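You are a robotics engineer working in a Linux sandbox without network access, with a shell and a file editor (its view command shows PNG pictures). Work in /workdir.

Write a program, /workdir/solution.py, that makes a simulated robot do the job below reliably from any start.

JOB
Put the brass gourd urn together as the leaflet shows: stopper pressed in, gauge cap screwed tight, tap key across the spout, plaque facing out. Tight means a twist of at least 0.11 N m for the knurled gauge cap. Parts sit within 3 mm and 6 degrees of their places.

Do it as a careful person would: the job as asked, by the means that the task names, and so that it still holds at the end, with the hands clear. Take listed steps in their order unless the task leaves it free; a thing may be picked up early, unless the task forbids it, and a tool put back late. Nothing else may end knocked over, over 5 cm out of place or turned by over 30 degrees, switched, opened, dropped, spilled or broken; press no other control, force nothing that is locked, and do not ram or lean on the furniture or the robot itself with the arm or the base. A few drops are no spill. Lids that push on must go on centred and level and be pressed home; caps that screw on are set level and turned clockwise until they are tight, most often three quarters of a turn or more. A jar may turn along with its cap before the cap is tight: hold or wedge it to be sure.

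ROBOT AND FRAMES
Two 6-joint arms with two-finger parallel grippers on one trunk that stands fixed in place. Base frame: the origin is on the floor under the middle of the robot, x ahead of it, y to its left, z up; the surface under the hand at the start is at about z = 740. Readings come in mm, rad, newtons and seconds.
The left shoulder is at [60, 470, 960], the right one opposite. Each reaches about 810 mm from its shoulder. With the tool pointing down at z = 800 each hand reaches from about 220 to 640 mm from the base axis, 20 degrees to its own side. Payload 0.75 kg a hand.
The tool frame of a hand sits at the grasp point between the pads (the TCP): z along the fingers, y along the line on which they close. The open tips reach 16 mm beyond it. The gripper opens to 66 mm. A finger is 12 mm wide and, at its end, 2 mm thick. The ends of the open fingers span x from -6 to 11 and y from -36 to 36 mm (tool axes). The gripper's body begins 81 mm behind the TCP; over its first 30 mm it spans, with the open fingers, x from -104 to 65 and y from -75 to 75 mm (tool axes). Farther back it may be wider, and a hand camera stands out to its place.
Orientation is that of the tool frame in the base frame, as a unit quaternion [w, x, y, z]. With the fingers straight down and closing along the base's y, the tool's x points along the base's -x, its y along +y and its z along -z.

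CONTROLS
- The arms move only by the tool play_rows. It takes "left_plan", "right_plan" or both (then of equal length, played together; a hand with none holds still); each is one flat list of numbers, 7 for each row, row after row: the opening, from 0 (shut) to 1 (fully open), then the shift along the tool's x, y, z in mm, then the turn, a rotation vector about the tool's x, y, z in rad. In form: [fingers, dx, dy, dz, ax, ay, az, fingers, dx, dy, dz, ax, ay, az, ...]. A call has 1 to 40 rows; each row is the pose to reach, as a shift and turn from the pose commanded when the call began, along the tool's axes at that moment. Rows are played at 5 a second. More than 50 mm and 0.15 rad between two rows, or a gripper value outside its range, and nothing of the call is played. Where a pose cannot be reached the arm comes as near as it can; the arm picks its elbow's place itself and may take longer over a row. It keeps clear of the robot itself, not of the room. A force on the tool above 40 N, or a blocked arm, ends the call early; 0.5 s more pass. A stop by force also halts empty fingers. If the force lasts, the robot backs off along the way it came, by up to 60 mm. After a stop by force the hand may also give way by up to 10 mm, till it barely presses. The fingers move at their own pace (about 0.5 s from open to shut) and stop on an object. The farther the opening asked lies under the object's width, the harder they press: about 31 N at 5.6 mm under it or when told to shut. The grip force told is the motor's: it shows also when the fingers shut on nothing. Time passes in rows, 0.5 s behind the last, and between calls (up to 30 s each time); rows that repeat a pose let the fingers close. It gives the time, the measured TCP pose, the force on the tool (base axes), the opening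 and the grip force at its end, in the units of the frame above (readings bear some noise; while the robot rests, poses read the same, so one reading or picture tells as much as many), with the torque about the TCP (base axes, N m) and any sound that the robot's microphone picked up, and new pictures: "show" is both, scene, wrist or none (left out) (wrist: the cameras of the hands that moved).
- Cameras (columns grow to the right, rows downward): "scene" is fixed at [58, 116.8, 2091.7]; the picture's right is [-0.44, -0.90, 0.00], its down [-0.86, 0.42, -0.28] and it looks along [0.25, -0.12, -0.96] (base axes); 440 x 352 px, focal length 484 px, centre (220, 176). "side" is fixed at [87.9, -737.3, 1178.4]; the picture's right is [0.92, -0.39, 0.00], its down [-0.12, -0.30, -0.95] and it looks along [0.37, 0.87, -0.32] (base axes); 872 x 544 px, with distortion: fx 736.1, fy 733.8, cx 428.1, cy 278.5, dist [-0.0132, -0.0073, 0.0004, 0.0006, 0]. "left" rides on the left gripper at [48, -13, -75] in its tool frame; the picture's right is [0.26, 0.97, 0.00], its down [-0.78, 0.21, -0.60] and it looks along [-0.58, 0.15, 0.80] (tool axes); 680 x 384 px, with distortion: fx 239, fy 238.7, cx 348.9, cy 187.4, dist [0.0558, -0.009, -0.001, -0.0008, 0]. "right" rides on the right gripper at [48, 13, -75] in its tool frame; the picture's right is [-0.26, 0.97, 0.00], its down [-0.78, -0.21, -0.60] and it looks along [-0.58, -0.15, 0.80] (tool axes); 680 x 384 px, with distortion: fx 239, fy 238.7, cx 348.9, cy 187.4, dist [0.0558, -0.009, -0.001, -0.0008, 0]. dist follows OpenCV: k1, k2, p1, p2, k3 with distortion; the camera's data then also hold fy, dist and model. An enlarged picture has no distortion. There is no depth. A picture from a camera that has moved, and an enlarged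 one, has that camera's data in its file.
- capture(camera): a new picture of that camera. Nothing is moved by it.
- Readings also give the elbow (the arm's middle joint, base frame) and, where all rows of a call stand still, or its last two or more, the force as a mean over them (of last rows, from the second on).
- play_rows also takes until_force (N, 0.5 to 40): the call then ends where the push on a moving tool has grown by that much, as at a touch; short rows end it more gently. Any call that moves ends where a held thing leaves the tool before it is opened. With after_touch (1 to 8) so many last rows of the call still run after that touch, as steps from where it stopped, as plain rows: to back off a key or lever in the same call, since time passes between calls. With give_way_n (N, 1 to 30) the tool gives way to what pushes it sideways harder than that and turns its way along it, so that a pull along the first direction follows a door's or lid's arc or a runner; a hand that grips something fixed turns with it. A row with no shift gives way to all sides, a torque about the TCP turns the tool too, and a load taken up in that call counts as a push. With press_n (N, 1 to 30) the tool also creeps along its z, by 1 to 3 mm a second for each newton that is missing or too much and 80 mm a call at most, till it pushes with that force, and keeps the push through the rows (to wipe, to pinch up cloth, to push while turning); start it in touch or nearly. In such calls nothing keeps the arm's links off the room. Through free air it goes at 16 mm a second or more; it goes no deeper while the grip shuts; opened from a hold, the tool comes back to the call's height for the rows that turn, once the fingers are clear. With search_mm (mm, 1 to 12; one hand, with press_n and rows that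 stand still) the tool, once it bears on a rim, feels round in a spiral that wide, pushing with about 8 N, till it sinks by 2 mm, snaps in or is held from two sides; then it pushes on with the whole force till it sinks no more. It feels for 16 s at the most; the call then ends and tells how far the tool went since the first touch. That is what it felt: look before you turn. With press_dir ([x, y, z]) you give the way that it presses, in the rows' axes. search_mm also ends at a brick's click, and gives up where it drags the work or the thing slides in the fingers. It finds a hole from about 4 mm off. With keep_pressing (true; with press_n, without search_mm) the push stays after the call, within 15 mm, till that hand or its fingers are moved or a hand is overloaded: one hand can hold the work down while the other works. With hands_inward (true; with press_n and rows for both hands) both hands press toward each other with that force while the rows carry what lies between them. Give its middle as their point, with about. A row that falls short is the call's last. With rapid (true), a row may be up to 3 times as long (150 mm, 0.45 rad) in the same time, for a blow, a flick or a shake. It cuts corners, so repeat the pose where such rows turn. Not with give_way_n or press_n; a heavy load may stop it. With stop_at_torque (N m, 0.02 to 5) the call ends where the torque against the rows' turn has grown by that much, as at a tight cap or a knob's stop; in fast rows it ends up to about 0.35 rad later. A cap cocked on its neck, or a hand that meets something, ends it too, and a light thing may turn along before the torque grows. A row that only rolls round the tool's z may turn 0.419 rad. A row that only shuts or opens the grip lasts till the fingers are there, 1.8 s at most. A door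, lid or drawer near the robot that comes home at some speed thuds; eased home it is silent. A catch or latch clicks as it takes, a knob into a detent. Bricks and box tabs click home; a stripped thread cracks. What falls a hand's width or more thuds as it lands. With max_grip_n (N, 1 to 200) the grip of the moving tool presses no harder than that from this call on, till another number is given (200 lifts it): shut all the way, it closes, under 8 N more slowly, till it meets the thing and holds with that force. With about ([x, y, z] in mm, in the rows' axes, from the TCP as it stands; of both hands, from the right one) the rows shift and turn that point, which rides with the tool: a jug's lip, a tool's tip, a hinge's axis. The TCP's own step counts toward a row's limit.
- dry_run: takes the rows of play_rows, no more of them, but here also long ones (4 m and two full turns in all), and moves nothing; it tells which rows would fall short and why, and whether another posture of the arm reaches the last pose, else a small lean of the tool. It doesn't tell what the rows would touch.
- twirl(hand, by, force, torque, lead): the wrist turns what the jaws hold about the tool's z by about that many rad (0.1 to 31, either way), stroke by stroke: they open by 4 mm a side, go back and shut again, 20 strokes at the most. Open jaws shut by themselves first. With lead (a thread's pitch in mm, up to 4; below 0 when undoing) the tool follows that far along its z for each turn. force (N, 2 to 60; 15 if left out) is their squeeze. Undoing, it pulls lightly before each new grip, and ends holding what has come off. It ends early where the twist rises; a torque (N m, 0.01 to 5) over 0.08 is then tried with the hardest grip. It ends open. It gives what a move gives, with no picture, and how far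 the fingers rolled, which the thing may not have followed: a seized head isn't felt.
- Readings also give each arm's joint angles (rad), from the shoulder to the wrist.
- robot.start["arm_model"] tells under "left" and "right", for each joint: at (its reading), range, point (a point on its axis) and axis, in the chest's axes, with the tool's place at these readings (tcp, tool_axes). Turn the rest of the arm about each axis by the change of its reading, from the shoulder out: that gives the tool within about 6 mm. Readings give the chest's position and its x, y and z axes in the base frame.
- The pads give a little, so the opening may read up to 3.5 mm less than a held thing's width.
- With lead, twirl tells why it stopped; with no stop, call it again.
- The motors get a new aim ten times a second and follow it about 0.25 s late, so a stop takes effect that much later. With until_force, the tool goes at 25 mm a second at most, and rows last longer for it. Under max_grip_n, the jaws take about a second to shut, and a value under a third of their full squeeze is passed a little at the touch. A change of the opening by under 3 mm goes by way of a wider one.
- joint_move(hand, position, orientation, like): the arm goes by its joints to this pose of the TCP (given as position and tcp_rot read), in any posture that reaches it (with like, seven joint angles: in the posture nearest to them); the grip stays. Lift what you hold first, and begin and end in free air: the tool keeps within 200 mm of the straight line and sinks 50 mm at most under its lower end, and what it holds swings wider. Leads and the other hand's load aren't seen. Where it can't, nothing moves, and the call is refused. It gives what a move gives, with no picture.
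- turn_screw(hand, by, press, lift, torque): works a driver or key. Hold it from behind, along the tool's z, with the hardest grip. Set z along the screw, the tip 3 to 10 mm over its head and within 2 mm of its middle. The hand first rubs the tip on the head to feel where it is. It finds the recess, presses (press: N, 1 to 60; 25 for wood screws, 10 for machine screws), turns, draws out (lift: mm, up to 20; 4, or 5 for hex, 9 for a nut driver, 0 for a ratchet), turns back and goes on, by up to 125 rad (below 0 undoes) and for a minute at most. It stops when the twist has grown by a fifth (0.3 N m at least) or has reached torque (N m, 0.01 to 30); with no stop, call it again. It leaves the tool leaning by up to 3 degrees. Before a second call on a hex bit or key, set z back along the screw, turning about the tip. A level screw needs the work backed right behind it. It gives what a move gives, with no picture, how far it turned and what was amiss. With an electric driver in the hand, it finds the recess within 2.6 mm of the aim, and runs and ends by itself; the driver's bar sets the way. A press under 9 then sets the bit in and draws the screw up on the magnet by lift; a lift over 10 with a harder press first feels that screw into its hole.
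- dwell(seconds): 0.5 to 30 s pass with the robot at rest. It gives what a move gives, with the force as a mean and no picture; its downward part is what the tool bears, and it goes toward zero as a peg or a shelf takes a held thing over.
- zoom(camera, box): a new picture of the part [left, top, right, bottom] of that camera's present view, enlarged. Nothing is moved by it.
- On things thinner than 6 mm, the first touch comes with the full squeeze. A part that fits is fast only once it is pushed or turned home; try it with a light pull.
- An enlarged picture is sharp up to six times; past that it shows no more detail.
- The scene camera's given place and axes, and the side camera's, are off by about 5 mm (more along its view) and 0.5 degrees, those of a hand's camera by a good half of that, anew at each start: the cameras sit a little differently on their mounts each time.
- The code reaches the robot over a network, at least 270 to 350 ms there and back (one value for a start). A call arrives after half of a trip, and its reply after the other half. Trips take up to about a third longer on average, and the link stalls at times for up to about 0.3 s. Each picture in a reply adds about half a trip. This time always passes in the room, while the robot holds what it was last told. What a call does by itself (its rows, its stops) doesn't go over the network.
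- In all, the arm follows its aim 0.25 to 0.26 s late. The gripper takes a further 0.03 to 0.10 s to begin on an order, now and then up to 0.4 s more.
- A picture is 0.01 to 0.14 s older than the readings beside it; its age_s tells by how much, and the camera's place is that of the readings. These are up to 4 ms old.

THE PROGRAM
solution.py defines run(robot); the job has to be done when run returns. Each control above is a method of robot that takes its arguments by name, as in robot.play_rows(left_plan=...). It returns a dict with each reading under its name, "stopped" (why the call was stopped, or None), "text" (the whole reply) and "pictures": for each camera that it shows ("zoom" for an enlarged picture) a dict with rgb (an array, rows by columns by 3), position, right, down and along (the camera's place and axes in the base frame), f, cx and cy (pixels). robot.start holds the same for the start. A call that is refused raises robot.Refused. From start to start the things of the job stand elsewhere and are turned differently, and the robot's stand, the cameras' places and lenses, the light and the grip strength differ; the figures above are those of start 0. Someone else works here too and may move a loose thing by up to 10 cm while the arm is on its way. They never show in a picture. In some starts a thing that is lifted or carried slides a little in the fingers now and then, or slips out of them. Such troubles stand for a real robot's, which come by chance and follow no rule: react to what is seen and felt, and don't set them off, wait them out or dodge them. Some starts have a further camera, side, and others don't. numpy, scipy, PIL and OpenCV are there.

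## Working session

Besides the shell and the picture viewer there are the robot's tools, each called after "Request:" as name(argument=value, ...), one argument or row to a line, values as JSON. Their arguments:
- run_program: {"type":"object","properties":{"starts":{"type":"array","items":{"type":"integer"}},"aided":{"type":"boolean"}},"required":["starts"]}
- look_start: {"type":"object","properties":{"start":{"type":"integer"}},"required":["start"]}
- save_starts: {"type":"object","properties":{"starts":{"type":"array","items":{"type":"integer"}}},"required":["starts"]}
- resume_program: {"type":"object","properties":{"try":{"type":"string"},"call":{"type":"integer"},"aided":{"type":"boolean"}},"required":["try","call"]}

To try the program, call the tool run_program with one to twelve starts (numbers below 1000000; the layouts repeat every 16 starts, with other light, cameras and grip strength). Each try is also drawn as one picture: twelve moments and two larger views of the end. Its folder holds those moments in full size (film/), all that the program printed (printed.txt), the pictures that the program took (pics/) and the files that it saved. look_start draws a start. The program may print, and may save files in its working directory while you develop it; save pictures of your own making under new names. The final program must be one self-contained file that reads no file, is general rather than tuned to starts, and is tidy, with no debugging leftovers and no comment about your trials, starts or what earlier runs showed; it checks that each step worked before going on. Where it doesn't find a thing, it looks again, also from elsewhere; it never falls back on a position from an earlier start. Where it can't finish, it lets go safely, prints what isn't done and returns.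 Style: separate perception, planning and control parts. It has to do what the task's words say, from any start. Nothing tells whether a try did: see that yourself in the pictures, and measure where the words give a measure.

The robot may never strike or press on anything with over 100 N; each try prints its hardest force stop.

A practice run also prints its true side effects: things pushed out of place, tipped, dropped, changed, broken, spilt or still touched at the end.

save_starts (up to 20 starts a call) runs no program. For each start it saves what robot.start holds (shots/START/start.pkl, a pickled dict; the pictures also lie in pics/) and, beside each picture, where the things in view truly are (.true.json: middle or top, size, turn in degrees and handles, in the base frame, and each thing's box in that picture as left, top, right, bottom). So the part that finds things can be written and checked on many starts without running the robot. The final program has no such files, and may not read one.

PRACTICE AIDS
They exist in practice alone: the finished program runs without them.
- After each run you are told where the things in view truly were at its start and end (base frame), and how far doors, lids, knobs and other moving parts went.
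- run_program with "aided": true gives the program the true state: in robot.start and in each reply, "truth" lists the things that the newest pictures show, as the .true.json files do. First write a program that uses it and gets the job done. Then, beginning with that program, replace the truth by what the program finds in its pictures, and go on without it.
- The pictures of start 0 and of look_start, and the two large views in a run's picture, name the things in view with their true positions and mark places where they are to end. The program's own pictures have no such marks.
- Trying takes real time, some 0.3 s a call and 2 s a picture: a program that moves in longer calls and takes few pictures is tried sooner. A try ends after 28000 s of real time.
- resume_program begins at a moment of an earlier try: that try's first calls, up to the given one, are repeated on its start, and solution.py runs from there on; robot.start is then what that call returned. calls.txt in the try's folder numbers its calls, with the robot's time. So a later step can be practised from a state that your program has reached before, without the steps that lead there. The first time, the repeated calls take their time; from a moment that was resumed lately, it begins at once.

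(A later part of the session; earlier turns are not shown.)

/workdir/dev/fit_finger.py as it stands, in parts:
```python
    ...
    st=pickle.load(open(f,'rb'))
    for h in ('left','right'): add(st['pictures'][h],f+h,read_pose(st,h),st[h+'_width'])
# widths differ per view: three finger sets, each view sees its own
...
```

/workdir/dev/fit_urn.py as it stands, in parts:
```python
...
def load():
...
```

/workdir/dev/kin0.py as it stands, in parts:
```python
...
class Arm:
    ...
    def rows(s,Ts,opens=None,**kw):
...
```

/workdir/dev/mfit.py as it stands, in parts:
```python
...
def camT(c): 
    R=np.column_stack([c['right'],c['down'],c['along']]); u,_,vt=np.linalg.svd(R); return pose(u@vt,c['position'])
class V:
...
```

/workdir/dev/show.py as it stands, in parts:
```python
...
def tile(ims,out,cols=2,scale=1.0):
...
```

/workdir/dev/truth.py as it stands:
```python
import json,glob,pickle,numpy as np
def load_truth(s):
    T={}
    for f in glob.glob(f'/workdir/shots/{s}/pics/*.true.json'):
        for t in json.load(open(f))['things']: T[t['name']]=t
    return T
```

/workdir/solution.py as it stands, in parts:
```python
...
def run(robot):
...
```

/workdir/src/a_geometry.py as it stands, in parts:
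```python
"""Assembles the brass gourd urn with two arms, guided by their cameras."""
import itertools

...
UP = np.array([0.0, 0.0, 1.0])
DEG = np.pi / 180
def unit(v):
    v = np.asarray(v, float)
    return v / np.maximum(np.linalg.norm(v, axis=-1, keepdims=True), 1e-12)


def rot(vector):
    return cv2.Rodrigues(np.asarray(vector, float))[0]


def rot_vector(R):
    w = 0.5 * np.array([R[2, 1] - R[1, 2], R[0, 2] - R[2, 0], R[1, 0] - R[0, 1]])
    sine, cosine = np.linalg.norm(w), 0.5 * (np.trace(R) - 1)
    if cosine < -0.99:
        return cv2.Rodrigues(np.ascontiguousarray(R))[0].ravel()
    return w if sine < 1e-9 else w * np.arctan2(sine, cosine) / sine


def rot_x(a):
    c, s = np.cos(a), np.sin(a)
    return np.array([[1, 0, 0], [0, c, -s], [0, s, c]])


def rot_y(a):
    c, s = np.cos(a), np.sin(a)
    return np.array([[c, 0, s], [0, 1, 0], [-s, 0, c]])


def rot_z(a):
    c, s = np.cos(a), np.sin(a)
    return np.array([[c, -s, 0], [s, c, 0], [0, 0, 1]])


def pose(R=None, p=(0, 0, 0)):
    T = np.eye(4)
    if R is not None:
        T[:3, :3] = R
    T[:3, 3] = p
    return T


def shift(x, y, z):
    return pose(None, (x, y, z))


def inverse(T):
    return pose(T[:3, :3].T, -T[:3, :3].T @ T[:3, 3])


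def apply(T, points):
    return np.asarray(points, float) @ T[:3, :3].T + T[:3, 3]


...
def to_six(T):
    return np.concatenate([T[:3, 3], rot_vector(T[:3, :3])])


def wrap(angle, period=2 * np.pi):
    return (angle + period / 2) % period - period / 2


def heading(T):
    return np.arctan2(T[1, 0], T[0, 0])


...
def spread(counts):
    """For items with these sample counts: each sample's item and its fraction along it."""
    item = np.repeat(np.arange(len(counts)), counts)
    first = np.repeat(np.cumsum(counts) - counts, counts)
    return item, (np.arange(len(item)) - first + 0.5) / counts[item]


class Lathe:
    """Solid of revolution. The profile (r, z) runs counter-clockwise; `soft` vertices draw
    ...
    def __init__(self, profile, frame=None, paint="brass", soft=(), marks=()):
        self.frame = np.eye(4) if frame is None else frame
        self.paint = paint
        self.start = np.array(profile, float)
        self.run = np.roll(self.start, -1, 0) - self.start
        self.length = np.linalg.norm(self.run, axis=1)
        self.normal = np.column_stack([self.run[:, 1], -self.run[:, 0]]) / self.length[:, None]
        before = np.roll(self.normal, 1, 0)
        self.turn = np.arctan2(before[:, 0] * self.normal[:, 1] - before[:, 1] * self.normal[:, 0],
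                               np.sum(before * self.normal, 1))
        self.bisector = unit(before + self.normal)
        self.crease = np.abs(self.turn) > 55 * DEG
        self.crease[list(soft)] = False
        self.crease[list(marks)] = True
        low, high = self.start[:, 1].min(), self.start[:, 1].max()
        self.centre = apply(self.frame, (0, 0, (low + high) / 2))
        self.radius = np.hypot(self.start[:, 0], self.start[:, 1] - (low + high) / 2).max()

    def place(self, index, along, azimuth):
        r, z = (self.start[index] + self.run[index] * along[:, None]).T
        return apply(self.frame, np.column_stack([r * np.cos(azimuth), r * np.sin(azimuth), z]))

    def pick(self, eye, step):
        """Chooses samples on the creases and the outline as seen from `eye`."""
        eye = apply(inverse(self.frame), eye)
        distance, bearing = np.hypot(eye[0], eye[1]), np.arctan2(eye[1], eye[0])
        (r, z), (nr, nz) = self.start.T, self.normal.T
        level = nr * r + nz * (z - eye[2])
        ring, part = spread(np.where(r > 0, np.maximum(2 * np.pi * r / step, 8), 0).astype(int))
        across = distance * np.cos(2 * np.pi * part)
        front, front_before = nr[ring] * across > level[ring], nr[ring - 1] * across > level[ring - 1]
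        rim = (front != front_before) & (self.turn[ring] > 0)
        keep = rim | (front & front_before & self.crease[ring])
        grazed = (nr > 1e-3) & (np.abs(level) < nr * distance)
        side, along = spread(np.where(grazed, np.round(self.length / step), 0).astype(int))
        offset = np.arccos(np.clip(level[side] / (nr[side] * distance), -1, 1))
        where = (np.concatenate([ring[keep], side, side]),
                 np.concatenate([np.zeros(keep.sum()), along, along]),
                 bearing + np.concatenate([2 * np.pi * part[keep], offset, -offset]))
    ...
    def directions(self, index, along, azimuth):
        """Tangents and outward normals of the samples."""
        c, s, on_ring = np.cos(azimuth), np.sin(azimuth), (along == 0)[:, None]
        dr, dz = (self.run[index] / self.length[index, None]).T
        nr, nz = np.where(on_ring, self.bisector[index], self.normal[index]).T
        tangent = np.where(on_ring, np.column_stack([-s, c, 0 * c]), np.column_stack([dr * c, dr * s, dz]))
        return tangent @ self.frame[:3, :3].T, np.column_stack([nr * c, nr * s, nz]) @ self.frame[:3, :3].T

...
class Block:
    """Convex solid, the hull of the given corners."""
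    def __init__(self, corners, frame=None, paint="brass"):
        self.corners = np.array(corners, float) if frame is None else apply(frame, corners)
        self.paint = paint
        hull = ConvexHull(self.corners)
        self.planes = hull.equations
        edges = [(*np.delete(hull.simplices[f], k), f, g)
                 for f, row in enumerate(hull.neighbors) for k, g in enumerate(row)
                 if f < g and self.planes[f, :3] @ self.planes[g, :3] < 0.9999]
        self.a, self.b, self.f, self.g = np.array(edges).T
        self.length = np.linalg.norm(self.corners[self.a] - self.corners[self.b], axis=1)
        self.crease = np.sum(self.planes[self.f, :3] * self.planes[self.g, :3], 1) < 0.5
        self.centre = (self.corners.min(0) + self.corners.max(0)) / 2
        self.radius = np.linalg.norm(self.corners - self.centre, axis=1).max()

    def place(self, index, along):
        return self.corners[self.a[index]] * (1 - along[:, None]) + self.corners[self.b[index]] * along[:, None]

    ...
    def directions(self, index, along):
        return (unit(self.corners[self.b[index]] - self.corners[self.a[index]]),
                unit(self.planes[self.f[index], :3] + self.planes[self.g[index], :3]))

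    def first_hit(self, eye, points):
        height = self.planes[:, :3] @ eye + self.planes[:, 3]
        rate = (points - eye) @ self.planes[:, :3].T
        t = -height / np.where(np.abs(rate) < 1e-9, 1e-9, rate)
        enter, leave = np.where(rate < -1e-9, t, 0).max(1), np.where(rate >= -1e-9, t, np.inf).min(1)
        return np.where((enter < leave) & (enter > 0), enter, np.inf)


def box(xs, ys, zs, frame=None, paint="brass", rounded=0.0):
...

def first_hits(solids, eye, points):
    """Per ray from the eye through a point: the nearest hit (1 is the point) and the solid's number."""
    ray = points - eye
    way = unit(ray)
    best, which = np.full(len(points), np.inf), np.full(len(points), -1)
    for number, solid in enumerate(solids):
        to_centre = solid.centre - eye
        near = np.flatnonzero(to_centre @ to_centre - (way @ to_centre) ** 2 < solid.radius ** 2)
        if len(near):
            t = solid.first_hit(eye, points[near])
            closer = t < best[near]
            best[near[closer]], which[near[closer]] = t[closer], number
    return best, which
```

View /tmp/m.png

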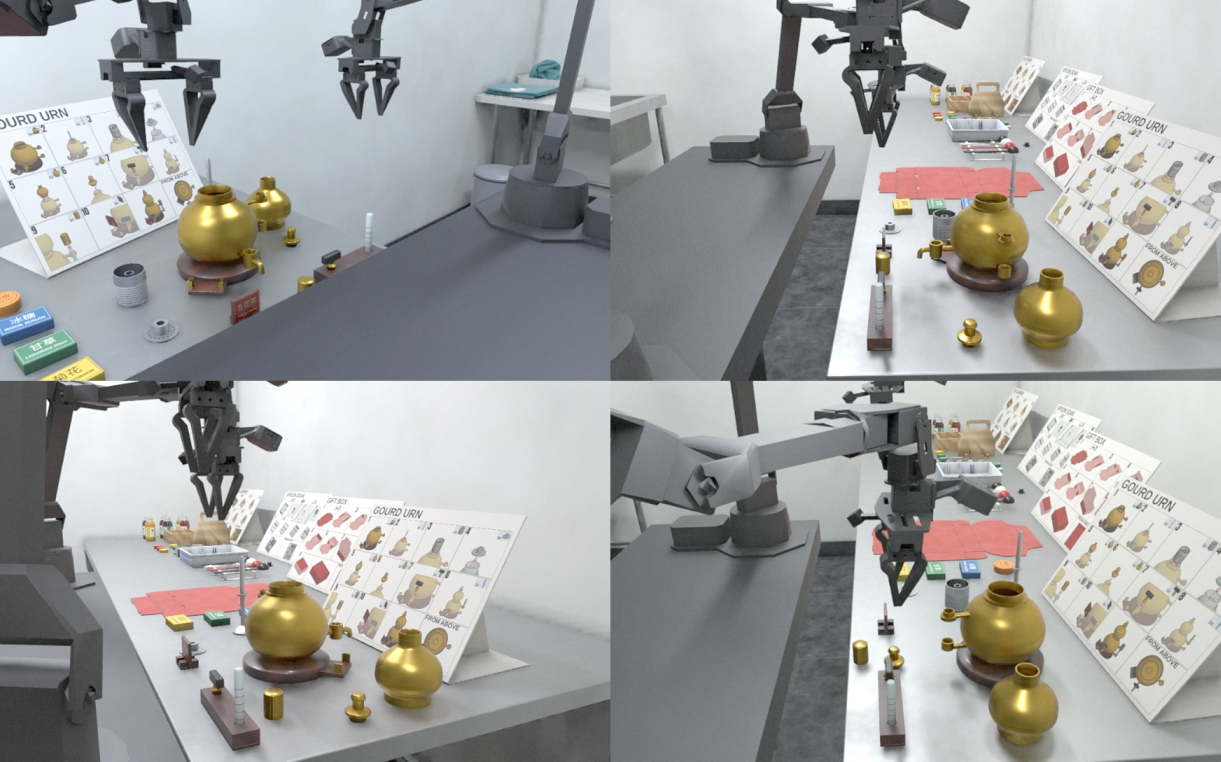

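```bash
cd /workdir && python - <<'EOF'
import pickle,numpy as np
c=pickle.load(open('shots/5/start.pkl','rb'))['pictures']['side']
for u,v in ((321,210),(129,543),(121,210)):
    d=np.array(c['along'])+np.array(c['right'])*(u-c['cx'])/c['f']+np.array(c['down'])*(v-c['cy'])/c['f']
    print([ (np.array(c['position'])+d*(z-c['position'][2])/d[2]).round() for z in (815,834)])
s=open('src/a_geometry.py').read()
s=s.replace('''        self.radius = np.hypot(self.start[:, 0], self.start[:, 1] - (low + high) / 2).max()
''','''        self.radius = np.hypot(self.start[:, 0], self.start[:, 1] - (low + high) / 2).max()
        self.corner = np.array([0, low - 30])
        cells = np.round(2 * (self.start - self.corner)).astype(np.int32)
        inside = cv2.fillPoly(np.zeros(cells.max(0)[::-1] + 60, np.uint8), [cells], 1)
        self.field = (cv2.distanceTransform(1 - inside, cv2.DIST_L2, 0) - cv2.distanceTransform(inside, cv2.DIST_L2, 0)
                      + inside) / 2

    def distance(self, points):
        p = apply(inverse(self.frame), points)
        cell = 2 * (np.column_stack([np.hypot(p[:, 0], p[:, 1]), p[:, 2]]) - self.corner)
        held = np.clip(cell, 0, np.array(self.field.shape[::-1]) - 1)
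        column, row = np.round(held).astype(int).T
        return self.field[row, column] + 0.4 * np.linalg.norm(cell - held, axis=1)

    def surface(self, step):
        """Points and outward normals all over the solid."""
        index, along = spread(np.ceil(self.length / step).astype(int))
        r = self.start[index, 0] + self.run[index, 0] * along
        ring, part = spread(np.ceil(2 * np.pi * r / step).astype(int))
        where = index[ring], along[ring], 2 * np.pi * part
        return self.place(*where), self.directions(*where)[1]
''')
s=s.replace('''        self.planes = hull.equations
''','''        self.planes, self.faces = hull.equations, self.corners[hull.simplices]
        self.sides = np.unique(self.planes.round(6), axis=0)
''')
s=s.replace('''    def place(self, index, along):
        return self.corners''','''    def distance(self, points):
        return (points @ self.sides[:, :3].T + self.sides[:, 3]).max(1)

    def surface(self, step):
        points, normals = [], []
        for face, plane in zip(self.faces, self.planes):
            n = int(np.linalg.norm(face - np.roll(face, 1, 0), axis=1).max() / step * 1.5) + 1
            mix = np.array([(i, j, n - i - j) for i in range(n + 1) for j in range(n + 1 - i)]) / n
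            points.append(mix @ face)
            normals.append(np.tile(plane[:3], (len(mix), 1)))
        points, normals = np.vstack([self.corners] + points), np.vstack([unit(self.corners - self.centre)] + normals)
        _, first = np.unique(np.floor(points / step), axis=0, return_index=True)
        return points[first], normals[first]

    def place(self, index, along):
        return self.corners''')
s=s.replace('''        height = self.planes[:, :3] @ eye + self.planes[:, 3]
        rate = (points - eye) @ self.planes[:, :3].T
''','''        height = self.sides[:, :3] @ eye + self.sides[:, 3]
        rate = (points - eye) @ self.sides[:, :3].T
''')
s=s.replace('''def wrap(angle''','''def adjoint(T):
    """Turns a small move in the pose's own axes into a twist of its parent's frame."""
    A = np.zeros((6, 6))
    A[:3, :3] = A[3:, 3:] = T[:3, :3]
    A[:3, 3:] = np.cross(T[:3, 3], T[:3, :3].T).T
    return A


def spin(angle):
    return pose(rot_z(angle))


def raised(T, height):
    return shift(0, 0, height) @ T


def between(A, B, part):
    return pose(A[:3, :3] @ rot(part * rot_vector(A[:3, :3].T @ B[:3, :3])), A[:3, 3] + part * (B - A)[:3, 3])


def wrap(angle''')
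s=s.replace('''def first_hits(solids''','''def rod(start, end, radius):
    way = unit(np.subtract(end, start))
    side = unit(np.cross(way, UP if abs(way[2]) < 0.9 else (1, 0, 0)))
    ring = [radius * (np.cos(a) * side + np.sin(a) * np.cross(way, side)) for a in np.arange(6) * np.pi / 3]
    return Block([np.add(p, r) for p in (start, end) for r in ring], paint="dark")


def first_hits(solids''')
open('src/a_geometry.py','w').write(s)
import sys; sys.path.insert(0,'dev')
par,_=pickle.load(open('dev/urn2.pkl','rb')); print({k:round(v,1) for k,v in par.items()})
EOF
```

```text
[array([172., 636., 815.]), array([181., 561., 834.])]
[array([ 146., -394.,  815.]), array([ 157., -417.,  834.])]
[array([-256.,  648.,  815.]), array([-224.,  572.,  834.])]
{'pr': np.float64(76.0), 'ph': np.float64(18.1), 'pc': np.float64(2.2), 'nr': np.float64(30.1), 'ni': np.float64(28.6), 'nz': 148, 'lr': np.float64(36.1), 'lz': np.float64(135.9), 'lz0': np.float64(130.7), 'tx': np.float64(98.5), 'tr': np.float64(12.4), 'ti': np.float64(8.9), 'tz': np.float64(65.5), 'tz0': np.float64(39.9), 'pz': np.float64(52.4), 'pipr': np.float64(5.4), 'sx': np.float64(128.1), 'sr': np.float64(4.9), 'sz': np.float64(37.3), 'gx': np.float64(96.6), 'gr': np.float64(9.2), 'gi': np.float64(7.7), 'gz': np.float64(117.9), 'fr': np.float64(13.5), 'fz': np.float64(109.8), 'fz0': np.float64(103.8), 'cr': np.float64(10.6), 'ci': np.float64(8.8), 'cz': np.float64(59.5), 'cz0': np.float64(44.5), 'aw': np.float64(4.3), 'az0': np.float64(103.8), 'az1': np.float64(108.9), 'bz0': np.float64(48.8), 'bz1': np.float64(52.1), 'b36': np.float64(56.8), 'b44': np.float64(63.5), 'b52': np.float64(66.9), 'b60': np.float64(70.0), 'b70': np.float64(72.0), 'b80': np.float64(71.6), 'b90': np.float64(68.9), 'b100': np.float64(65.0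), 'b108': np.float64(61.0), 'b116': np.float64(54.2), 'b122': np.float64(46.3), 'b128': np.float64(38.2), 'b28': np.float64(46.4), 'b32': np.float64(51.4), 'hx': np.float64(109.2), 'hw': np.float64(29.0), 'hz0': np.float64(3.4), 'hz1': np.float64(10.9), 'wz': np.float64(27.2), 'w0': np.float64(93.6), 'w1': np.float64(106.9), 'wi': np.float64(26.5), 'wo': np.float64(29.0), 'li': np.float64(22.1), 'ha': np.float64(-135.0), 'b0': np.float64(41.0)}
```

```bash
cd /workdir && cat > src/b_models.py <<'EOF'
# ======================================================================
# Models: the shapes of the kit, its surroundings and the grippers
# ======================================================================

TABLE_Z = 740.0
TAP_R, GAUGE_R, HOLDER_R, HOLDER_BEARING = 98.5, 96.5, 100.2, -135 * DEG


class Shape:
    """A rigid group of solids. Its origin is the middle of its foot, with z up."""

    def __init__(self, solids, round_=False, step=5.0):
        self.solids, self.round = solids, round_
        self.cloud = np.vstack([s.surface(step)[0] for s in solids])
        self.low, self.high = self.cloud.min(0), self.cloud.max(0)
        self.centre = (self.low + self.high) / 2
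        self.radius = np.linalg.norm(self.cloud - self.centre, axis=1).max()

    def distance(self, points, cap):
        """Signed distances of the points from the shape, as far as they are under `cap`."""
        best = np.full(len(points), float(cap))
        near = np.flatnonzero(np.maximum(self.low - points, points - self.high).max(1) < cap)
        for solid in self.solids if len(near) else ():
            close = near[np.linalg.norm(points[near] - solid.centre, axis=1) < solid.radius + cap]
            best[close] = np.minimum(best[close], solid.distance(points[close]))
        return best


def urn_shape():
    belly = [(0, 17), (41, 17), (41, 24), (46.4, 28), (51.6, 32), (56.6, 36), (63.2, 44), (67.2, 52), (70, 60),
             (71.9, 70), (71.5, 80), (69, 90), (65.2, 100), (60.8, 108), (54.2, 116), (46.3, 122), (38.2, 128),
             (34, 131), (28, 131), (28, 23), (0, 23)]
    tap, gauge, holder = shift(0, -TAP_R, 0), shift(GAUGE_R, 0, 0), spin(HOLDER_BEARING)
    pipe = pose(rot_x(np.pi / 2), (0, 0, 52.4))
    solids = [
        Lathe([(0, 0), (76, 0), (76, 15.9), (73.8, 18.1), (0, 18.1)], paint="wood"),
        Lathe(belly, soft=(1, 17, 18, 19)),
        Lathe([(28.6, 130.7), (36.1, 130.7), (36.1, 136), (30.1, 136), (30.1, 148), (28.6, 148)], soft=(0,)),
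        Lathe([(0, 39.9), (12.4, 39.9), (12.4, 65.5), (8.9, 65.5), (7.5, 62.5), (7.5, 41), (0, 41)], tap,
              soft=(5,), marks=(3,)),
        Lathe([(0, 55), (5.4, 55), (5.4, 87), (0, 87)], pipe, soft=(1, 2)),
        Lathe([(0, 110), (4.9, 110), (4.9, 121), (0, 121)], pipe, soft=(1, 2)),
        Lathe([(0, 37.3), (4.9, 37.3), (4.9, 45.4), (0, 45.4)], shift(0, -128.1, 0), soft=(2,)),
        Lathe([(6.8, 103.8), (13.5, 103.8), (13.5, 109.8), (9.2, 109.8), (9.2, 117.9), (7.7, 117.9), (6.8, 116)],
              gauge, marks=(5,)),
        Lathe([(0, 44.5), (10.6, 44.5), (10.6, 59.5), (8.8, 59.5), (7, 56.5), (7, 47), (0, 47)], gauge,
              soft=(5,), marks=(3,)),
        box((55, 84), (-4.3, 4.3), (103.8, 108.9)),
        box((50, 87), (-4.3, 4.3), (48, 52.1)),
        box((60, 109.2), (-29, 29), (3.4, 10.9), holder, "wood")]
    for side in (1, -1):
        solids.append(box((93.6, 106.9), (26.4 * side, 29 * side), (10.9, 27.2), holder))
        for x, inward in ((93.6, 1), (106.9, -1)):
            lip = ((0, 10.9), (3, 10.9), (3, 20), (1, 27.2), (0, 27.2))
            solids.append(Block([(x + inward * t, side * y, z) for t, z in lip for y in (22.1, 26.4)], holder))
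    return Shape(solids, step=8)


def turned(*profiles):
    return Shape([Lathe(profile, paint=paint, **rest) for profile, paint, rest in profiles], round_=True)


def leaflet_shape():
    board = pose(rot_y(30 * DEG))
    return Shape([box((0, 2), (-210, 210), (0, 305), board, "pale")], step=25)


SHAPES = {
    "urn": urn_shape(),
    "rack": Shape([box((-25, 125), (-18, 18), (0, 21.7), paint="wood")], step=8),
    "stand": Shape([box((-19.5, 19.5), (-16, 16), (0, 4), paint="wood")]
                   + [box((7.4 * a, 19.5 * a), (3.6 * b, 16 * b), (4, 13.7), paint="wood")
                      for a in (1, -1) for b in (1, -1)]),
    "leaflet": leaflet_shape(),
    "stem": turned(([(0, 0), (21.5, 0), (23, 2), (23, 5), (6.5, 15), (5, 17.5), (5, 81.8), (11, 81.8), (11, 84.8),
                     (5, 84.8), (5, 160.5), (2, 165), (0, 165)], "steel", dict(soft=(4, 5, 6, 9)))),
    "basket": turned(([(5.7, 0), (22.4, 0), (24.95, 3.5), (24.95, 37.9), (24.95, 55), (23.3, 55), (23.3, 3),
                       (7.15, 3), (7.15, 50), (5.65, 50)], "steel", dict(marks=(3,)))),
    "disc": turned(([(5.7, 0), (24.95, 0), (24.95, 3), (11, 3), (11, 17), (5.7, 17)], "steel", {})),
    "dome": turned(([(31, 0), (35.1, 0), (35.1, 12), (38.4, 16), (41.7, 20), (45.6, 25), (48.3, 31), (49.3, 37),
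                     (49.2, 44), (47.9, 52), (44.5, 60), (37.6, 68), (27.1, 76), (19.3, 82), (16.5, 87),
                     (16.5, 104), (14.7, 104), (14, 100), (14, 80), (31, 55)], "brass", dict(marks=(2,)))),
    "stopper": turned(([(0, 0), (11, 0), (15, 10), (0, 10)], "dark", dict(soft=(2,))),
                      ([(0, 10), (17.9, 10), (17.9, 13.6), (13, 15.8), (8, 17.5), (8, 27.7), (10.3, 31.3),
                        (10.3, 33.4), (8, 37.5), (0, 39)], "brass", dict(soft=range(3, 9), marks=(2,)))),
    "cap": turned(([(9.3, 0), (13.55, 0), (13.55, 34.9), (10.8, 36.8), (0, 37), (0, 30), (9.3, 30)],
                   "brass", dict(marks=(2,)))),
    "key": Shape([Lathe([(0, 0), (5.5, 0), (6.9, 2), (6.9, 24.6), (9, 24.7), (5, 27.8), (5, 33), (0, 33)],
                        soft=(3, 5, 6)),
                  box((-20.1, 20.1), (-6, 6), (31.8, 46.8), paint="dark", rounded=3.0)]),
    "tube": turned(([(0, 0), (5, 0), (6, 2)] + [(6, 22.5 + 10 * k) for k in range(5)] + [(6, 88), (5, 90), (0, 90)],
                    "pale", dict(marks=range(3, 8), soft=(9,)))),
    "plaque": Shape([box((-24.8, 24.8), (-3, 3), (0, 43.7), paint="red")]),
}


@dataclass(frozen=True)
class Grip:
    height: float               # of the held point, on the part's axis
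    width: float
    bearings: tuple = None      # ways the tool may point, in the part's axes; None: any


@dataclass(frozen=True)
class Part:
    name: str
    seat: np.ndarray            # its finished pose, in the urn's axes
    mouths: tuple               # heights above the seat at which it has to find an opening
    grips: tuple
    mass: float
    drop: float = 0.0           # it is let go this far above the seat, where the fingers cannot follow


ALONG, ACROSS = (0, np.pi), (np.pi / 2, -np.pi / 2)
PARTS = {part.name: part for part in (
    Part("stem", shift(0, 0, 23), (125,), (Grip(150, 10),), 0.05),
    Part("basket", shift(0, 0, 107.8), (80.2,), (Grip(49, 50),), 0.04, drop=4),
    Part("disc", shift(0, 0, 162.8), (25.2,), (Grip(13, 22),), 0.03),
    Part("dome", shift(0, 0, 136), (52, 12), (Grip(98, 33),), 0.15),
    Part("stopper", shift(0, 0, 230), (10,), (Grip(26, 18),), 0.03),
    Part("key", shift(0, -TAP_R, 40.8), (24.7,), (Grip(40, 12, ALONG), Grip(40, 40, ACROSS)), 0.03),
    Part("tube", shift(GAUGE_R, 0, 47), (70.9, 12.5), (Grip(83, 12),), 0.02),
    Part("cap", shift(GAUGE_R, 0, 110), (27, 8), (Grip(27, 27),), 0.03),
    Part("plaque", spin(HOLDER_BEARING) @ shift(HOLDER_R, 0, 10.9) @ spin(np.pi / 2), (16.3,),
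         (Grip(35, 6, ALONG), Grip(35, 50, ACROSS)), 0.02))}

FULL_OPENING = 66.0
PAD = np.array([3.0, 0.0, 8.0])     # where a part is held, in the tool's axes


def finger_solids(side):
    """One finger of a shut gripper: the wedge, the knuckle and the carriage."""
    sections = ((16, (-1.6, 8.5), (-0.4, 0.4)), (-35, (-19.2, 18.7), (4.3, 22.8)))
    return [Block([(x, side * y, z) for z, xs, ys in sections for x in xs for y in ys], paint="dark"),
            Lathe([(0, 6), (8.3, 6), (8.3, 25.5), (0, 25.5)], pose(rot_x(-side * np.pi / 2), (18.6, 0, -48.7)), "dark"),
            box((-24, 19), (5 * side, 26 * side), (-72, -38), paint="dark")]


FINGERS = {side: Shape(finger_solids(side), step=6) for side in (1, -1)}
FINGERTIPS = {side: Shape([Block([(x, side * y, z) for z, xs, ys in ((16, (-1.6, 8.5), (0, 1.5)),
                                                                     (-4, (-8.5, 12.5), (1.4, 9.2)))
                                  for x in xs for y in ys])], step=2.5) for side in (1, -1)}
PALM = [Shape([solid], step=10) for solid in (
    box((-27, 27), (-76, 76), (-102, -73), paint="dark"),
    box((-45, 28), (-26, 26), (-150, -102), paint="dark"),
    box((-28, 28), (-32, 32), (-222, -150), paint="dark"),
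    Block([(x, y, z) for x, z in ((-118, -118), (-104, -86), (-70, -106), (-78, -138), (-45, -138), (-45, -118))
           for y in (-25, 25)], paint="dark"))]
LENS = {side: Shape([box((44, 66), (-1 * -side, -27 * side), (-97, -72), paint="dark")], step=8) for side in (1, -1)}
EOF
cat > src/c_kinematics.py <<'EOF'
# ======================================================================
# Kinematics of one arm
# ======================================================================

UPPER_ARM, FOREARM, HAND_LENGTH = np.array([60.0, 0, 300]), 300.0, 199.7
TOOL_AXES = np.array([[0, 0, 1.0], [0, 1, 0], [-1, 0, 0]])
LOW_LIMIT = np.array([-2.9, -1.7, 0.15, -2.9, 0.22, -2.95])
HIGH_LIMIT = np.array([2.9, 1.17, 2.9, 2.9, 1.8, 2.95])


def tool_pose(point, bearing, tilt, flipped=False):
    """The tool with its pads at `point`, leaning by `tilt` from straight down toward `bearing`.
    The jaws close level; the camera is on the lower side unless flipped."""
    R = rot_z(bearing) @ rot_y(np.pi / 2 - tilt) @ TOOL_AXES @ rot_z(np.pi * flipped)
    return pose(R, point) @ shift(*-PAD)


class Kinematics:
    def __init__(self, shoulder):
        self.shoulder = np.asarray(shoulder, float)

    def chain(self, q):
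        """The tool's pose, and each joint's axis and place."""
        base = rot_z(q[0])
        elbow = self.shoulder + base @ rot_y(q[1]) @ UPPER_ARM
        forearm = base @ rot_y(q[1] + q[2] - np.pi / 2)
        wrist = elbow + FOREARM * forearm[:, 0]
        hand = forearm @ rot_x(q[3]) @ rot_y(q[4])
        axes = np.array([UP, base[:, 1], base[:, 1], forearm[:, 0], hand[:, 1], hand[:, 0]])
        places = np.array([self.shoulder, self.shoulder, elbow, wrist, wrist, wrist])
        return pose(hand @ rot_x(q[5]) @ TOOL_AXES, wrist + HAND_LENGTH * hand[:, 0]), axes, places

    def tool(self, q):
        return self.chain(q)[0]

    def twists(self, q):
        """6 x 6: the twist that each joint gives."""
        _, axes, places = self.chain(q)
        return np.vstack([np.cross(places, axes).T, axes.T])

    def weight_torques(self, q, load=0.0):
        """The torque (N m) with which gravity turns each joint."""
        T, axes, places = self.chain(q)
        masses = ((0.8, 2, 0.3 * places[1] + 0.7 * places[2]), (0.75, 4, 0.5 * (places[2] + places[3])),
                  (0.7, 6, apply(T, (-10, 0, -130))), (load, 6, T[:3, 3]))
        torques = np.zeros(6)
        for mass, joints, centre in masses:
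            torques[:joints] -= 9.81e-3 * mass * np.cross(axes, centre - places)[:joints, 2]
        return torques

    def solve(self, T, slack=0.0):
        """Joint angles for the pose, elbow up; None beyond the working range widened by `slack`."""
        hand = T[:3, :3] @ TOOL_AXES.T
        x, y, z = T[:3, 3] - HAND_LENGTH * hand[:, 0] - self.shoulder
        upper, out = np.linalg.norm(UPPER_ARM), np.hypot(x, y)
        span = np.hypot(out, z)
        if not 100 < span < upper + FOREARM - 0.5:
            return None
        slope = np.arctan2(out, z) - np.arccos((upper ** 2 + span ** 2 - FOREARM ** 2) / (2 * upper * span))
        pitch = np.arctan2(upper * np.cos(slope) - z, out - upper * np.sin(slope))
        waist, shoulder = np.arctan2(y, x), slope - np.arctan2(UPPER_ARM[0], UPPER_ARM[2])
        M = (rot_z(waist) @ rot_y(pitch)).T @ hand
        q = np.array([waist, shoulder, pitch + np.pi / 2 - shoulder, np.arctan2(M[1, 0], -M[2, 0]),
                      np.arccos(np.clip(M[0, 0], -1, 1)), np.arctan2(M[0, 1], M[0, 2])])
        strained = span > upper + FOREARM - 18 + 100 * slack
        return None if strained or np.any(q < LOW_LIMIT - slack) or np.any(q > HIGH_LIMIT + slack) else q
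EOF
sed -i 's/^import itertools$/import itertools\nfrom dataclasses import dataclass/' src/a_geometry.py
cat > build.py <<'EOF'
import glob,sys
src='\n\n'.join(open(f).read().rstrip()+'\n' for f in sorted(glob.glob('/workdir/src/[a-z]_*.py')))
open('/workdir/dev/sol.py','w').write(src)
if len(sys.argv)>1:
    open('/workdir/solution.py','w').write(src if sys.argv[1]=='final' else open(f'/workdir/dev/{sys.argv[1]}.py').read())
EOF
python build.py && cd dev && cat > feas.py <<'EOF'
from sol import *
from truth import *
import time
def layout(s):
    T={}
    for k in (s,s+16): 
        T.update(load_truth(k))
    W={}
    for n,t in T.items():
        k=n.split()[-1]
        if k in SHAPES:
            W[k]=pose(rot_z(t['yaw']*DEG),[*t['centre'][:2],t['foot_top_z'][0]])
    W['urn']=W['urn']@shift(-6.5,28.5,0)
    W['rack']=W['key']@shift(0,0,-4); W['stand']=W['plaque']@shift(0,0,-4)
    W['leaflet']=W['leaflet']@spin(np.pi/2)@shift(-96,0,0) if 'leaflet' in W else shift(W['urn'][0,3]+150,W['urn'][1,3],740)
    return W
def dist(W,P,skip,cap=20):
    d=np.minimum(P[:,2]-740,np.maximum(P[:,0]-170,P[:,2]-836))
    for n,T in W.items():
        if n not in skip: d=np.minimum(d,SHAPES[n].distance(apply(inverse(T),P),cap))
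    return d
def cloud(side,w):
    return np.vstack([F[s].cloud+[0,s*w/2,0] for s in (1,-1) for F in (FINGERS,FINGERTIPS)]+[p.cloud for p in PALM]+[LENS[side].cloud])
K={1:Kinematics((60,470,960)),-1:Kinematics((60,-470,960))}
def options(W,n,T,side,grip,tilt,flip,rise,bs):
    C=cloud(side,min(66,grip.width+10)); out=[]
    for b in bs:
        G=T@tool_pose((0,0,grip.height),b,tilt,flip)
        qs=[K[side].solve(raised(G,h)) for h in (0,rise/2,rise)]
        if any(q is None for q in qs) or np.abs(qs[0]-qs[2]).max()>1.2: continue
        c=min(dist(W,apply(raised(G,h),C),[n]).min() for h in (0,rise/3,rise*.66))
        if c>2.5: out.append((round(b/DEG),round(c)))
    return out
if __name__=='__main__':
  for s in range(16):
    W=layout(s); print('L',s,round(heading(W['urn'])/DEG),end=': ')
    for n,p in PARTS.items():
        if n not in W: print(n,'?',end=' | '); continue
        res=''; seat=raised(W['urn']@p.seat,p.drop)
        for side in (1,-1):
          for gi,g in enumerate(p.grips):
            for flip in (0,1):
              ts=[]; pl=[]
              for tilt in (0,15,30,40,50,60):
                bs=g.bearings or np.arange(0,360,20)*DEG
                a=options(W,n,W[n],side,g,tilt*DEG,flip,50,bs); b=options(W,n,seat,side,g,tilt*DEG,flip,p.mouths[0]+15,bs)
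                if n=='plaque': ok={x[0] for x in a}&{x[0] for x in b}
                else: ok=a and b
                if ok: ts.append(tilt)
                if b: pl.append(tilt)
              if ts: res+=f"{'L' if side>0 else 'R'}{gi if len(p.grips)>1 else ''}{'f' if flip else ''}{ts[0]}-{ts[-1]} "
              elif pl and n in('key','plaque','tube','cap') and not flip: res+=f"({'L' if side>0 else 'R'}{gi}:{pl[0]}) "
        if n in('key','plaque','tube','cap') or not res: print(n,res or 'NONE',end='| ',flush=True)
        W[n]=W['urn']@p.seat
    print()
EOF
time python feas.py
```

```text
L 0 176: key L060-60 L130-30 L1f15-15 | tube L40-60 Lf40-60 R15-60 Rf15-60 | cap L0-60 Lf0-30 R15-60 Rf15-50 | plaque NONE| 
L 1 0: key (R0:60) R130-60 R1f15-40 | tube NONE| cap (L0:60) | plaque R130-30 | 
L 2 -63: key L060-60 (L1:30) (R0:60) R130-50 R1f15-50 | tube R30-60 Rf30-60 | cap R30-60 Rf30-50 | plaque L130-30 L1f15-15 | 
L 3 -93: key L060-60 (L1:30) (R0:60) R130-50 R1f15-15 | tube R0-60 Rf0-60 | cap R0-50 Rf0-50 | plaque L130-30 | 
L 4 -90: key (L0:60) L130-30 L1f15-15 (R0:60) R130-50 R1f15-15 | tube R15-60 Rf15-60 | cap (L0:60) (R0:15) | plaque NONE| 
L 5 -84: key (L0:60) (L1:30) (R0:60) R130-60 R1f15-40 | tube R15-60 Rf15-60 | cap R15-60 Rf15-50 | plaque L130-60 L1f15-15 | 
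L 6 -74: key (L0:60) L130-60 (R0:60) R130-60 R1f15-40 | tube R30-60 Rf30-60 | cap R30-60 Rf30-50 | plaque L130-60 L1f15-15 | 
L 7 -96: key L060-60 (L1:30) (R0:60) R130-60 R1f30-40 | tube R30-60 Rf15-60 | cap R15-60 Rf15-50 | plaque L130-60 | 
L 8 -81: key (L0:60) (L1:30) (R0:60) R130-50 R1f15-50 | tube R0-60 Rf0-60 | cap R0-60 Rf0-50 | plaque L130-30 L1f15-15 | 
L 9 -172: key L060-60 L130-60 L1f15-15 | tube L15-60 Lf15-60 R30-60 Rf30-60 | cap L0-50 Lf0-50 R30-60 Rf30-50 | plaque NONE| 
L 10 -90: key (L0:60) (L1:30) (R0:60) R130-50 R1f15-15 | tube R0-60 Rf0-60 | cap R0-60 Rf0-50 | plaque L130-30 L1f15-15 | 
L 11 180: key (L0:60) L130-30 L1f15-15 | tube L40-60 Lf40-60 R15-60 Rf15-60 | cap L50-50 R0-60 Rf0-50 | plaque NONE| 
L 12 -87: dome NONE| key L060-60 L130-60 L1f15-15 (R0:60) | tube L50-60 Lf50-60 R40-60 Rf40-60 | cap L50-60 Lf50-50 R40-60 Rf40-50 | plaque NONE| 
L 13 -93: key (L0:60) L130-30 L1f15-15 (R0:60) R130-40 R1f15-15 | tube R0-60 Rf0-60 | cap (L0:60) R0-60 Rf0-50 | plaque L130-30 | 
L 14 91: key L060-60 (R0:60) | tube L40-60 Lf40-60 | cap L30-50 Lf30-50 | plaque NONE| 
L 15 -91: key L060-60 L130-60 L1f15-15 (R0:60) R150-60 | tube R30-60 Rf30-60 | cap L60-60 R30-60 Rf30-50 | plaque L130-50 | 
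real	2m31.179s
user	2m31.253s
sys	0m0.075s
```

```bash
cd /workdir/dev && cat > fric.py <<'EOF'
from sol import *
import pickle,glob
from kin0 import read_pose
np.set_printoptions(suppress=True,linewidth=160,precision=2)
for f in ['006_start5','007_start2','008_start2','009_start12']:
    log=pickle.load(open(f'../runs/{f}/log.pkl','rb')); log=log[0] if isinstance(log,tuple) else log
    for h,side in (('left',1),('right',-1)):
        K=Kinematics((60,470*side,960)); rows=[]; prev=None
        for l in log:
            if l[0]=='move' and l[1]==h:
                r=l[3]; q=np.delete(r[h+'_joint angles'],2)*[-side,1,1,-side,1,-side]; qc=K.solve(l[2],0.2)
                if qc is None or np.abs(qc-q).max()>0.2: prev=None; continue
                F=np.array(r[h+'_ft_force']); M=np.array(r[h+'_moment'])+np.cross(K.tool(q)[:3,3]/1000,F)
                Tw=K.twists(q); tau=Tw[:3].T@F/1000+Tw[3:].T@M
                if prev is not None: rows.append((qc-q,K.weight_torques(q),np.where(np.abs(q-prev)>0.02,np.sign(q-prev),0),tau))
                prev=q
        if len(rows)<8: continue
        E,G,S,Tau=map(np.array,zip(*rows)); print(f,h,len(rows))
        for j in range(6):
            m=S[:,j]!=0
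            if m.sum()<4: continue
            x=np.linalg.lstsq(np.vstack([np.column_stack([G[m,j],S[m,j]]),[.03,0]]),np.append(E[m,j],0),rcond=None)[0]
            y=np.linalg.lstsq(np.column_stack([E[:,j],G[:,j]]),Tau[:,j],rcond=None)[0]
            print('  j',j,m.sum(),'sag mrad/Nm,fric',x*1000,'res',round(1000*np.std(E[m,j]-np.column_stack([G[m,j],S[m,j]])@x),1),'| tau=',y,'res',round(np.std(Tau[:,j]-np.column_stack([E[:,j],G[:,j]])@y),2),'G',G[:,j].min().round(1),G[:,j].max().round(1))
EOF
python fric.py
```

```text
006_start5 left 13
  j 0 6 sag mrad/Nm,fric [0.   0.27] res 2.0 | tau= [1.47 0.  ] res 0.32 G 0.0 0.0
  j 1 10 sag mrad/Nm,fric [-1.62  6.26] res 7.1 | tau= [26.87  0.06] res 0.63 G 0.8 8.2
  j 2 12 sag mrad/Nm,fric [ 2.73 -0.06] res 11.4 | tau= [-4.17 -0.16] res 1.92 G 3.0 3.5
  j 4 12 sag mrad/Nm,fric [-16.77   1.12] res 8.0 | tau= [-99.18  -3.19] res 1.2 G -0.0 0.4
  j 5 4 sag mrad/Nm,fric [-4.04  2.71] res 3.4 | tau= [-1.99 40.99] res 0.03 G -0.0 0.0
006_start5 right 13
  j 0 6 sag mrad/Nm,fric [0.   2.66] res 4.0 | tau= [-43.38   0.  ] res 0.23 G 0.0 0.0
  j 1 11 sag mrad/Nm,fric [-1.58  7.4 ] res 5.9 | tau= [0.9 0. ] res 0.54 G 0.8 7.4
  j 2 11 sag mrad/Nm,fric [1.36 3.89] res 8.6 | tau= [-95.29   0.05] res 1.52 G 3.0 3.5
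  j 4 12 sag mrad/Nm,fric [-17.84   3.05] res 7.0 | tau= [-55.01  -2.33] res 1.07 G -0.0 0.4
  j 5 4 sag mrad/Nm,fric [2.88 3.7 ] res 3.0 | tau= [-1.88 22.44] res 0.04 G -0.0 0.0Traceback (most recent call last):
  File "/workdir/dev/fric.py", line 6, in <module>
    log=pickle.load(open(f'../runs/{f}/log.pkl','rb')); log=log[0] if isinstance(log,tuple) else log
                    ~~~~^^^^^^^^^^^^^^^^^^^^^^^^^^^^^
FileNotFoundError: [Errno 2] No such file or directory: '../runs/007_start2/log.pkl'
```

```bash
cd /workdir/dev && sed -i "s/\['006_start5','007_start2','008_start2','009_start12'\]/['008_start2']/" fric.py && python fric.py; ls ../runs/009_start12 ../runs/008_start2; python - <<'EOF'
import pickle
log=pickle.load(open('../runs/008_start2/log.pkl','rb')); log=log[0] if isinstance(log,tuple) else log
m=[l for l in log if l[0]=='move']; print(len(m)); print(m[5][3]['text'])
EOF
```

```text
008_start2 left 25
  j 1 5 sag mrad/Nm,fric [-2.4  -4.92] res 12.5 | tau= [-22.93  -0.05] res 0.53 G 0.7 6.2
  j 5 4 sag mrad/Nm,fric [70.28  6.7 ] res 1.3 | tau= [-4.56 -2.33] res 0.04 G -0.0 0.0
008_start2 right 25
  j 1 4 sag mrad/Nm,fric [-2.18  0.08] res 8.2 | tau= [-29.27  -0.07] res 0.47 G 0.8 7.3
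  j 4 4 sag mrad/Nm,fric [34.23  7.01] res 5.6 | tau= [-71.62   0.05] res 0.55 G 0.2 0.2
  j 5 4 sag mrad/Nm,fric [62.18  6.03] res 2.1 | tau= [-3.69 -1.38] res 0.04 G -0.0 0.0
../runs/008_start2:
calls.txt
film
film.png
log.pkl
pics
printed.txt
solution.py

../runs/009_start12:
calls.txt
film
film.png
log.pkl
pics
printed.txt
solution.py
52
t: 18.4
left_position: [406.2, 118.6, 926.3]
left_tcp_rot: [0.147, 0.381, 0.911, -0.06]
left_ft_force: [-3.1, 2.7, -1.3]
left_mean force: [-3.04, 3.04, -1.09]
left_moment: [-0.05, 0.01, -0.03]
left_width: 66.1
left_gripper_force: 0.0
left_joint angles: [0.794, 0.321, 0.0, 1.625, -0.003, 0.876, 0.002]
left_elbow: [166.1, 361.9, 1226.0]
right_position: [249.3, -330.0, 1096.2]
right_tcp_rot: [0.16, -0.309, 0.936, 0.054]
right_ft_force: [0.7, 0.0, 0.9]
right_mean force: [0.72, 0.78, 1.11]
right_moment: [0.03, 0.04, -0.01]
right_width: 66.1
right_gripper_force: 0.1
right_joint angles: [0.634, -0.625, 0.0, 2.04, 0.003, 1.388, -0.005]
right_elbow: [-43.0, -545.1, 1238.0]
left joints allow a turn about the tool's z of: [2.967, -2.967]
chest position: [0.0, -0.2, 960.0]
chest axes: [[1.0, 0.0, 0.0], [0.0, 1.0, 0.0], [0.0, 0.0, 1.0]]
```

```bash
cd /workdir && cat > dev/t_servo.py <<'EOF'
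import sys; sys.path.insert(0,'/workdir/dev')
from sol import *
import pickle
from scipy.spatial.transform import Rotation
def quat(T): return [float(x) for x in np.roll(Rotation.from_matrix(T[:3,:3]).as_quat(),1)]
SAG=np.array([0,2.3,2.7,40,20,60])*1e-3; FR=np.array([5,14,8,10,10,8])*1e-3
class A:
    def __init__(s,robot,h,side):
        s.robot,s.h,s.side=robot,h,side; s.K=Kinematics((60,470*side,960)); s.read(robot.start); s.aim=s.K.tool(s.q); s.log=[]
    def read(s,r): s.q=np.delete(r[s.h+'_joint angles'],2)*[-s.side,1,1,-s.side,1,-s.side]; s.r=r
    def plan(s,qs):
        I=inverse(s.aim); p=[]
        for q in qs: p+=[1.0,*map(float,to_six(I@s.K.tool(q)))]
        s.aim=s.K.tool(qs[-1]); return p
    def path(s,a,b):
        n=int(np.abs(b-a).sum()/0.06)+1; return [a+(b-a)*k/n for k in range(1,n+1)]
def both(robot,arms,paths):
    n=max(map(len,paths)); paths=[p+[p[-1]]*(n-len(p)) for p in paths]
    for i in range(0,n,40):
        r=robot.play_rows(**{a.h+'_plan':a.plan(p[i:i+40]) for a,p in zip(arms,paths)})
        if r['stopped']: print(r['stopped'])
    for a in arms: a.read(r)
    return r
def run(robot):
    arms=[A(robot,'left',1),A(robot,'right',-1)]; ps=[]
    for a in arms:
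        T=a.K.tool(a.q); q1=a.K.solve(raised(T,max(0,1060-T[2,3])),.1); a.park=a.K.solve(tool_pose((230,400*a.side,1130),-0.39*a.side,20*DEG))
        ps.append(a.path(a.q,q1)+a.path(q1,a.park))
    both(robot,arms,ps)
    for a in arms:
        T=a.K.tool(a.park); r=robot.joint_move(hand=a.h,position=[float(x) for x in T[:3,3]],orientation=quat(T)); a.aim=T; a.read(r)
    c=robot.start['pictures']['scene']; tiles=[]
    for i in range(4):
        for j in range(4):
            P=np.array([(x,y,z) for x in range(240,761,40) for y in range(-380,421,40) for z in (740,890)])-c['position']
            u=c['cx']+c['f']*(P@c['right'])/(P@c['along']); v=c['cy']+c['f']*(P@c['down'])/(P@c['along'])
            if np.any((u//110==i)&(v//88==j)): tiles.append(robot.zoom(camera='scene',box=[110*i,88*j,110*i+110,88*j+88])['pictures']['zoom'])
    r=robot.capture(camera='scene'); out=dict(tiles=tiles,scene=r['pictures']['scene'],truth=r.get('truth'),truth0=robot.start['truth'])
    out['hands']={a.h:(robot.zoom(camera=a.h,box=[0,0,680,384])['pictures']['zoom'],a.q.copy()) for a in arms}
    import os
    if int(os.getcwd().split('start')[-1]) in (0,5,7):
        rng=np.random.default_rng(1); log=[]
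        for k in range(6):
            goal=[]
            for a in arms:
                while True:
                    p=np.array([rng.uniform(330,520),a.side*rng.uniform(130,230),rng.uniform(1000,1060)]); d=p-a.K.shoulder
                    T=tool_pose(p,np.arctan2(d[1],d[0])+rng.uniform(-.6,.6),rng.uniform(.2,.7)); q=a.K.solve(T)
                    if q is not None and a.K.solve(raised(T,-40)) is not None: break
                goal.append(T)
            for step in range(12):
                if step in (4,5,6,7): goal=[raised(T,-8) for T in goal]
                if step in (9,10): goal=[shift(*rng.normal(0,1.5,3))@T for T in goal]
                ps=[]; rec=[]
                for a,T in zip(arms,goal):
                    g=a.K.solve(T,.1); d=g-a.q; sg=np.where(np.abs(d)>[.001,.001,.001,.006,.006,.006],np.sign(d),0); g=np.where(sg!=0,g,a.q)
                    sag=SAG*a.K.weight_torques(g); edge=g-sag+FR*sg
                    ps.append([q-sag+FR*sg for q in a.path(a.q,g)]+[edge]*2); rec.append(dict(h=a.h,k=k,step=step,T=T,g=g,q0=a.q.copy(),edge=edge,sg=sg,G=a.K.weight_torques(g),mid=g-sag))
                n=max(map(len,ps)); ps=[p+[p[-1]]*(n-len(p))+([x['mid']] if k%2 else []) for p,x in zip(ps,rec)]
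                r=both(robot,arms,ps)
                for a,x in zip(arms,rec): x.update(q=a.q.copy(),F=r[a.h+'_ft_force'],M=r[a.h+'_moment'],t=r['t'])
                if step in (3,8):
                    r=robot.dwell(seconds=3)
                    for a,x in zip(arms,rec): a.read(r); x['q2']=a.q.copy()
                log+=rec
        out['log']=log
        both(robot,arms,[a.path(a.q,a.park) for a in arms])
    pickle.dump(out,open('log.pkl','wb'))
EOF
python build.py t_servo
```

```text
(no output)
```

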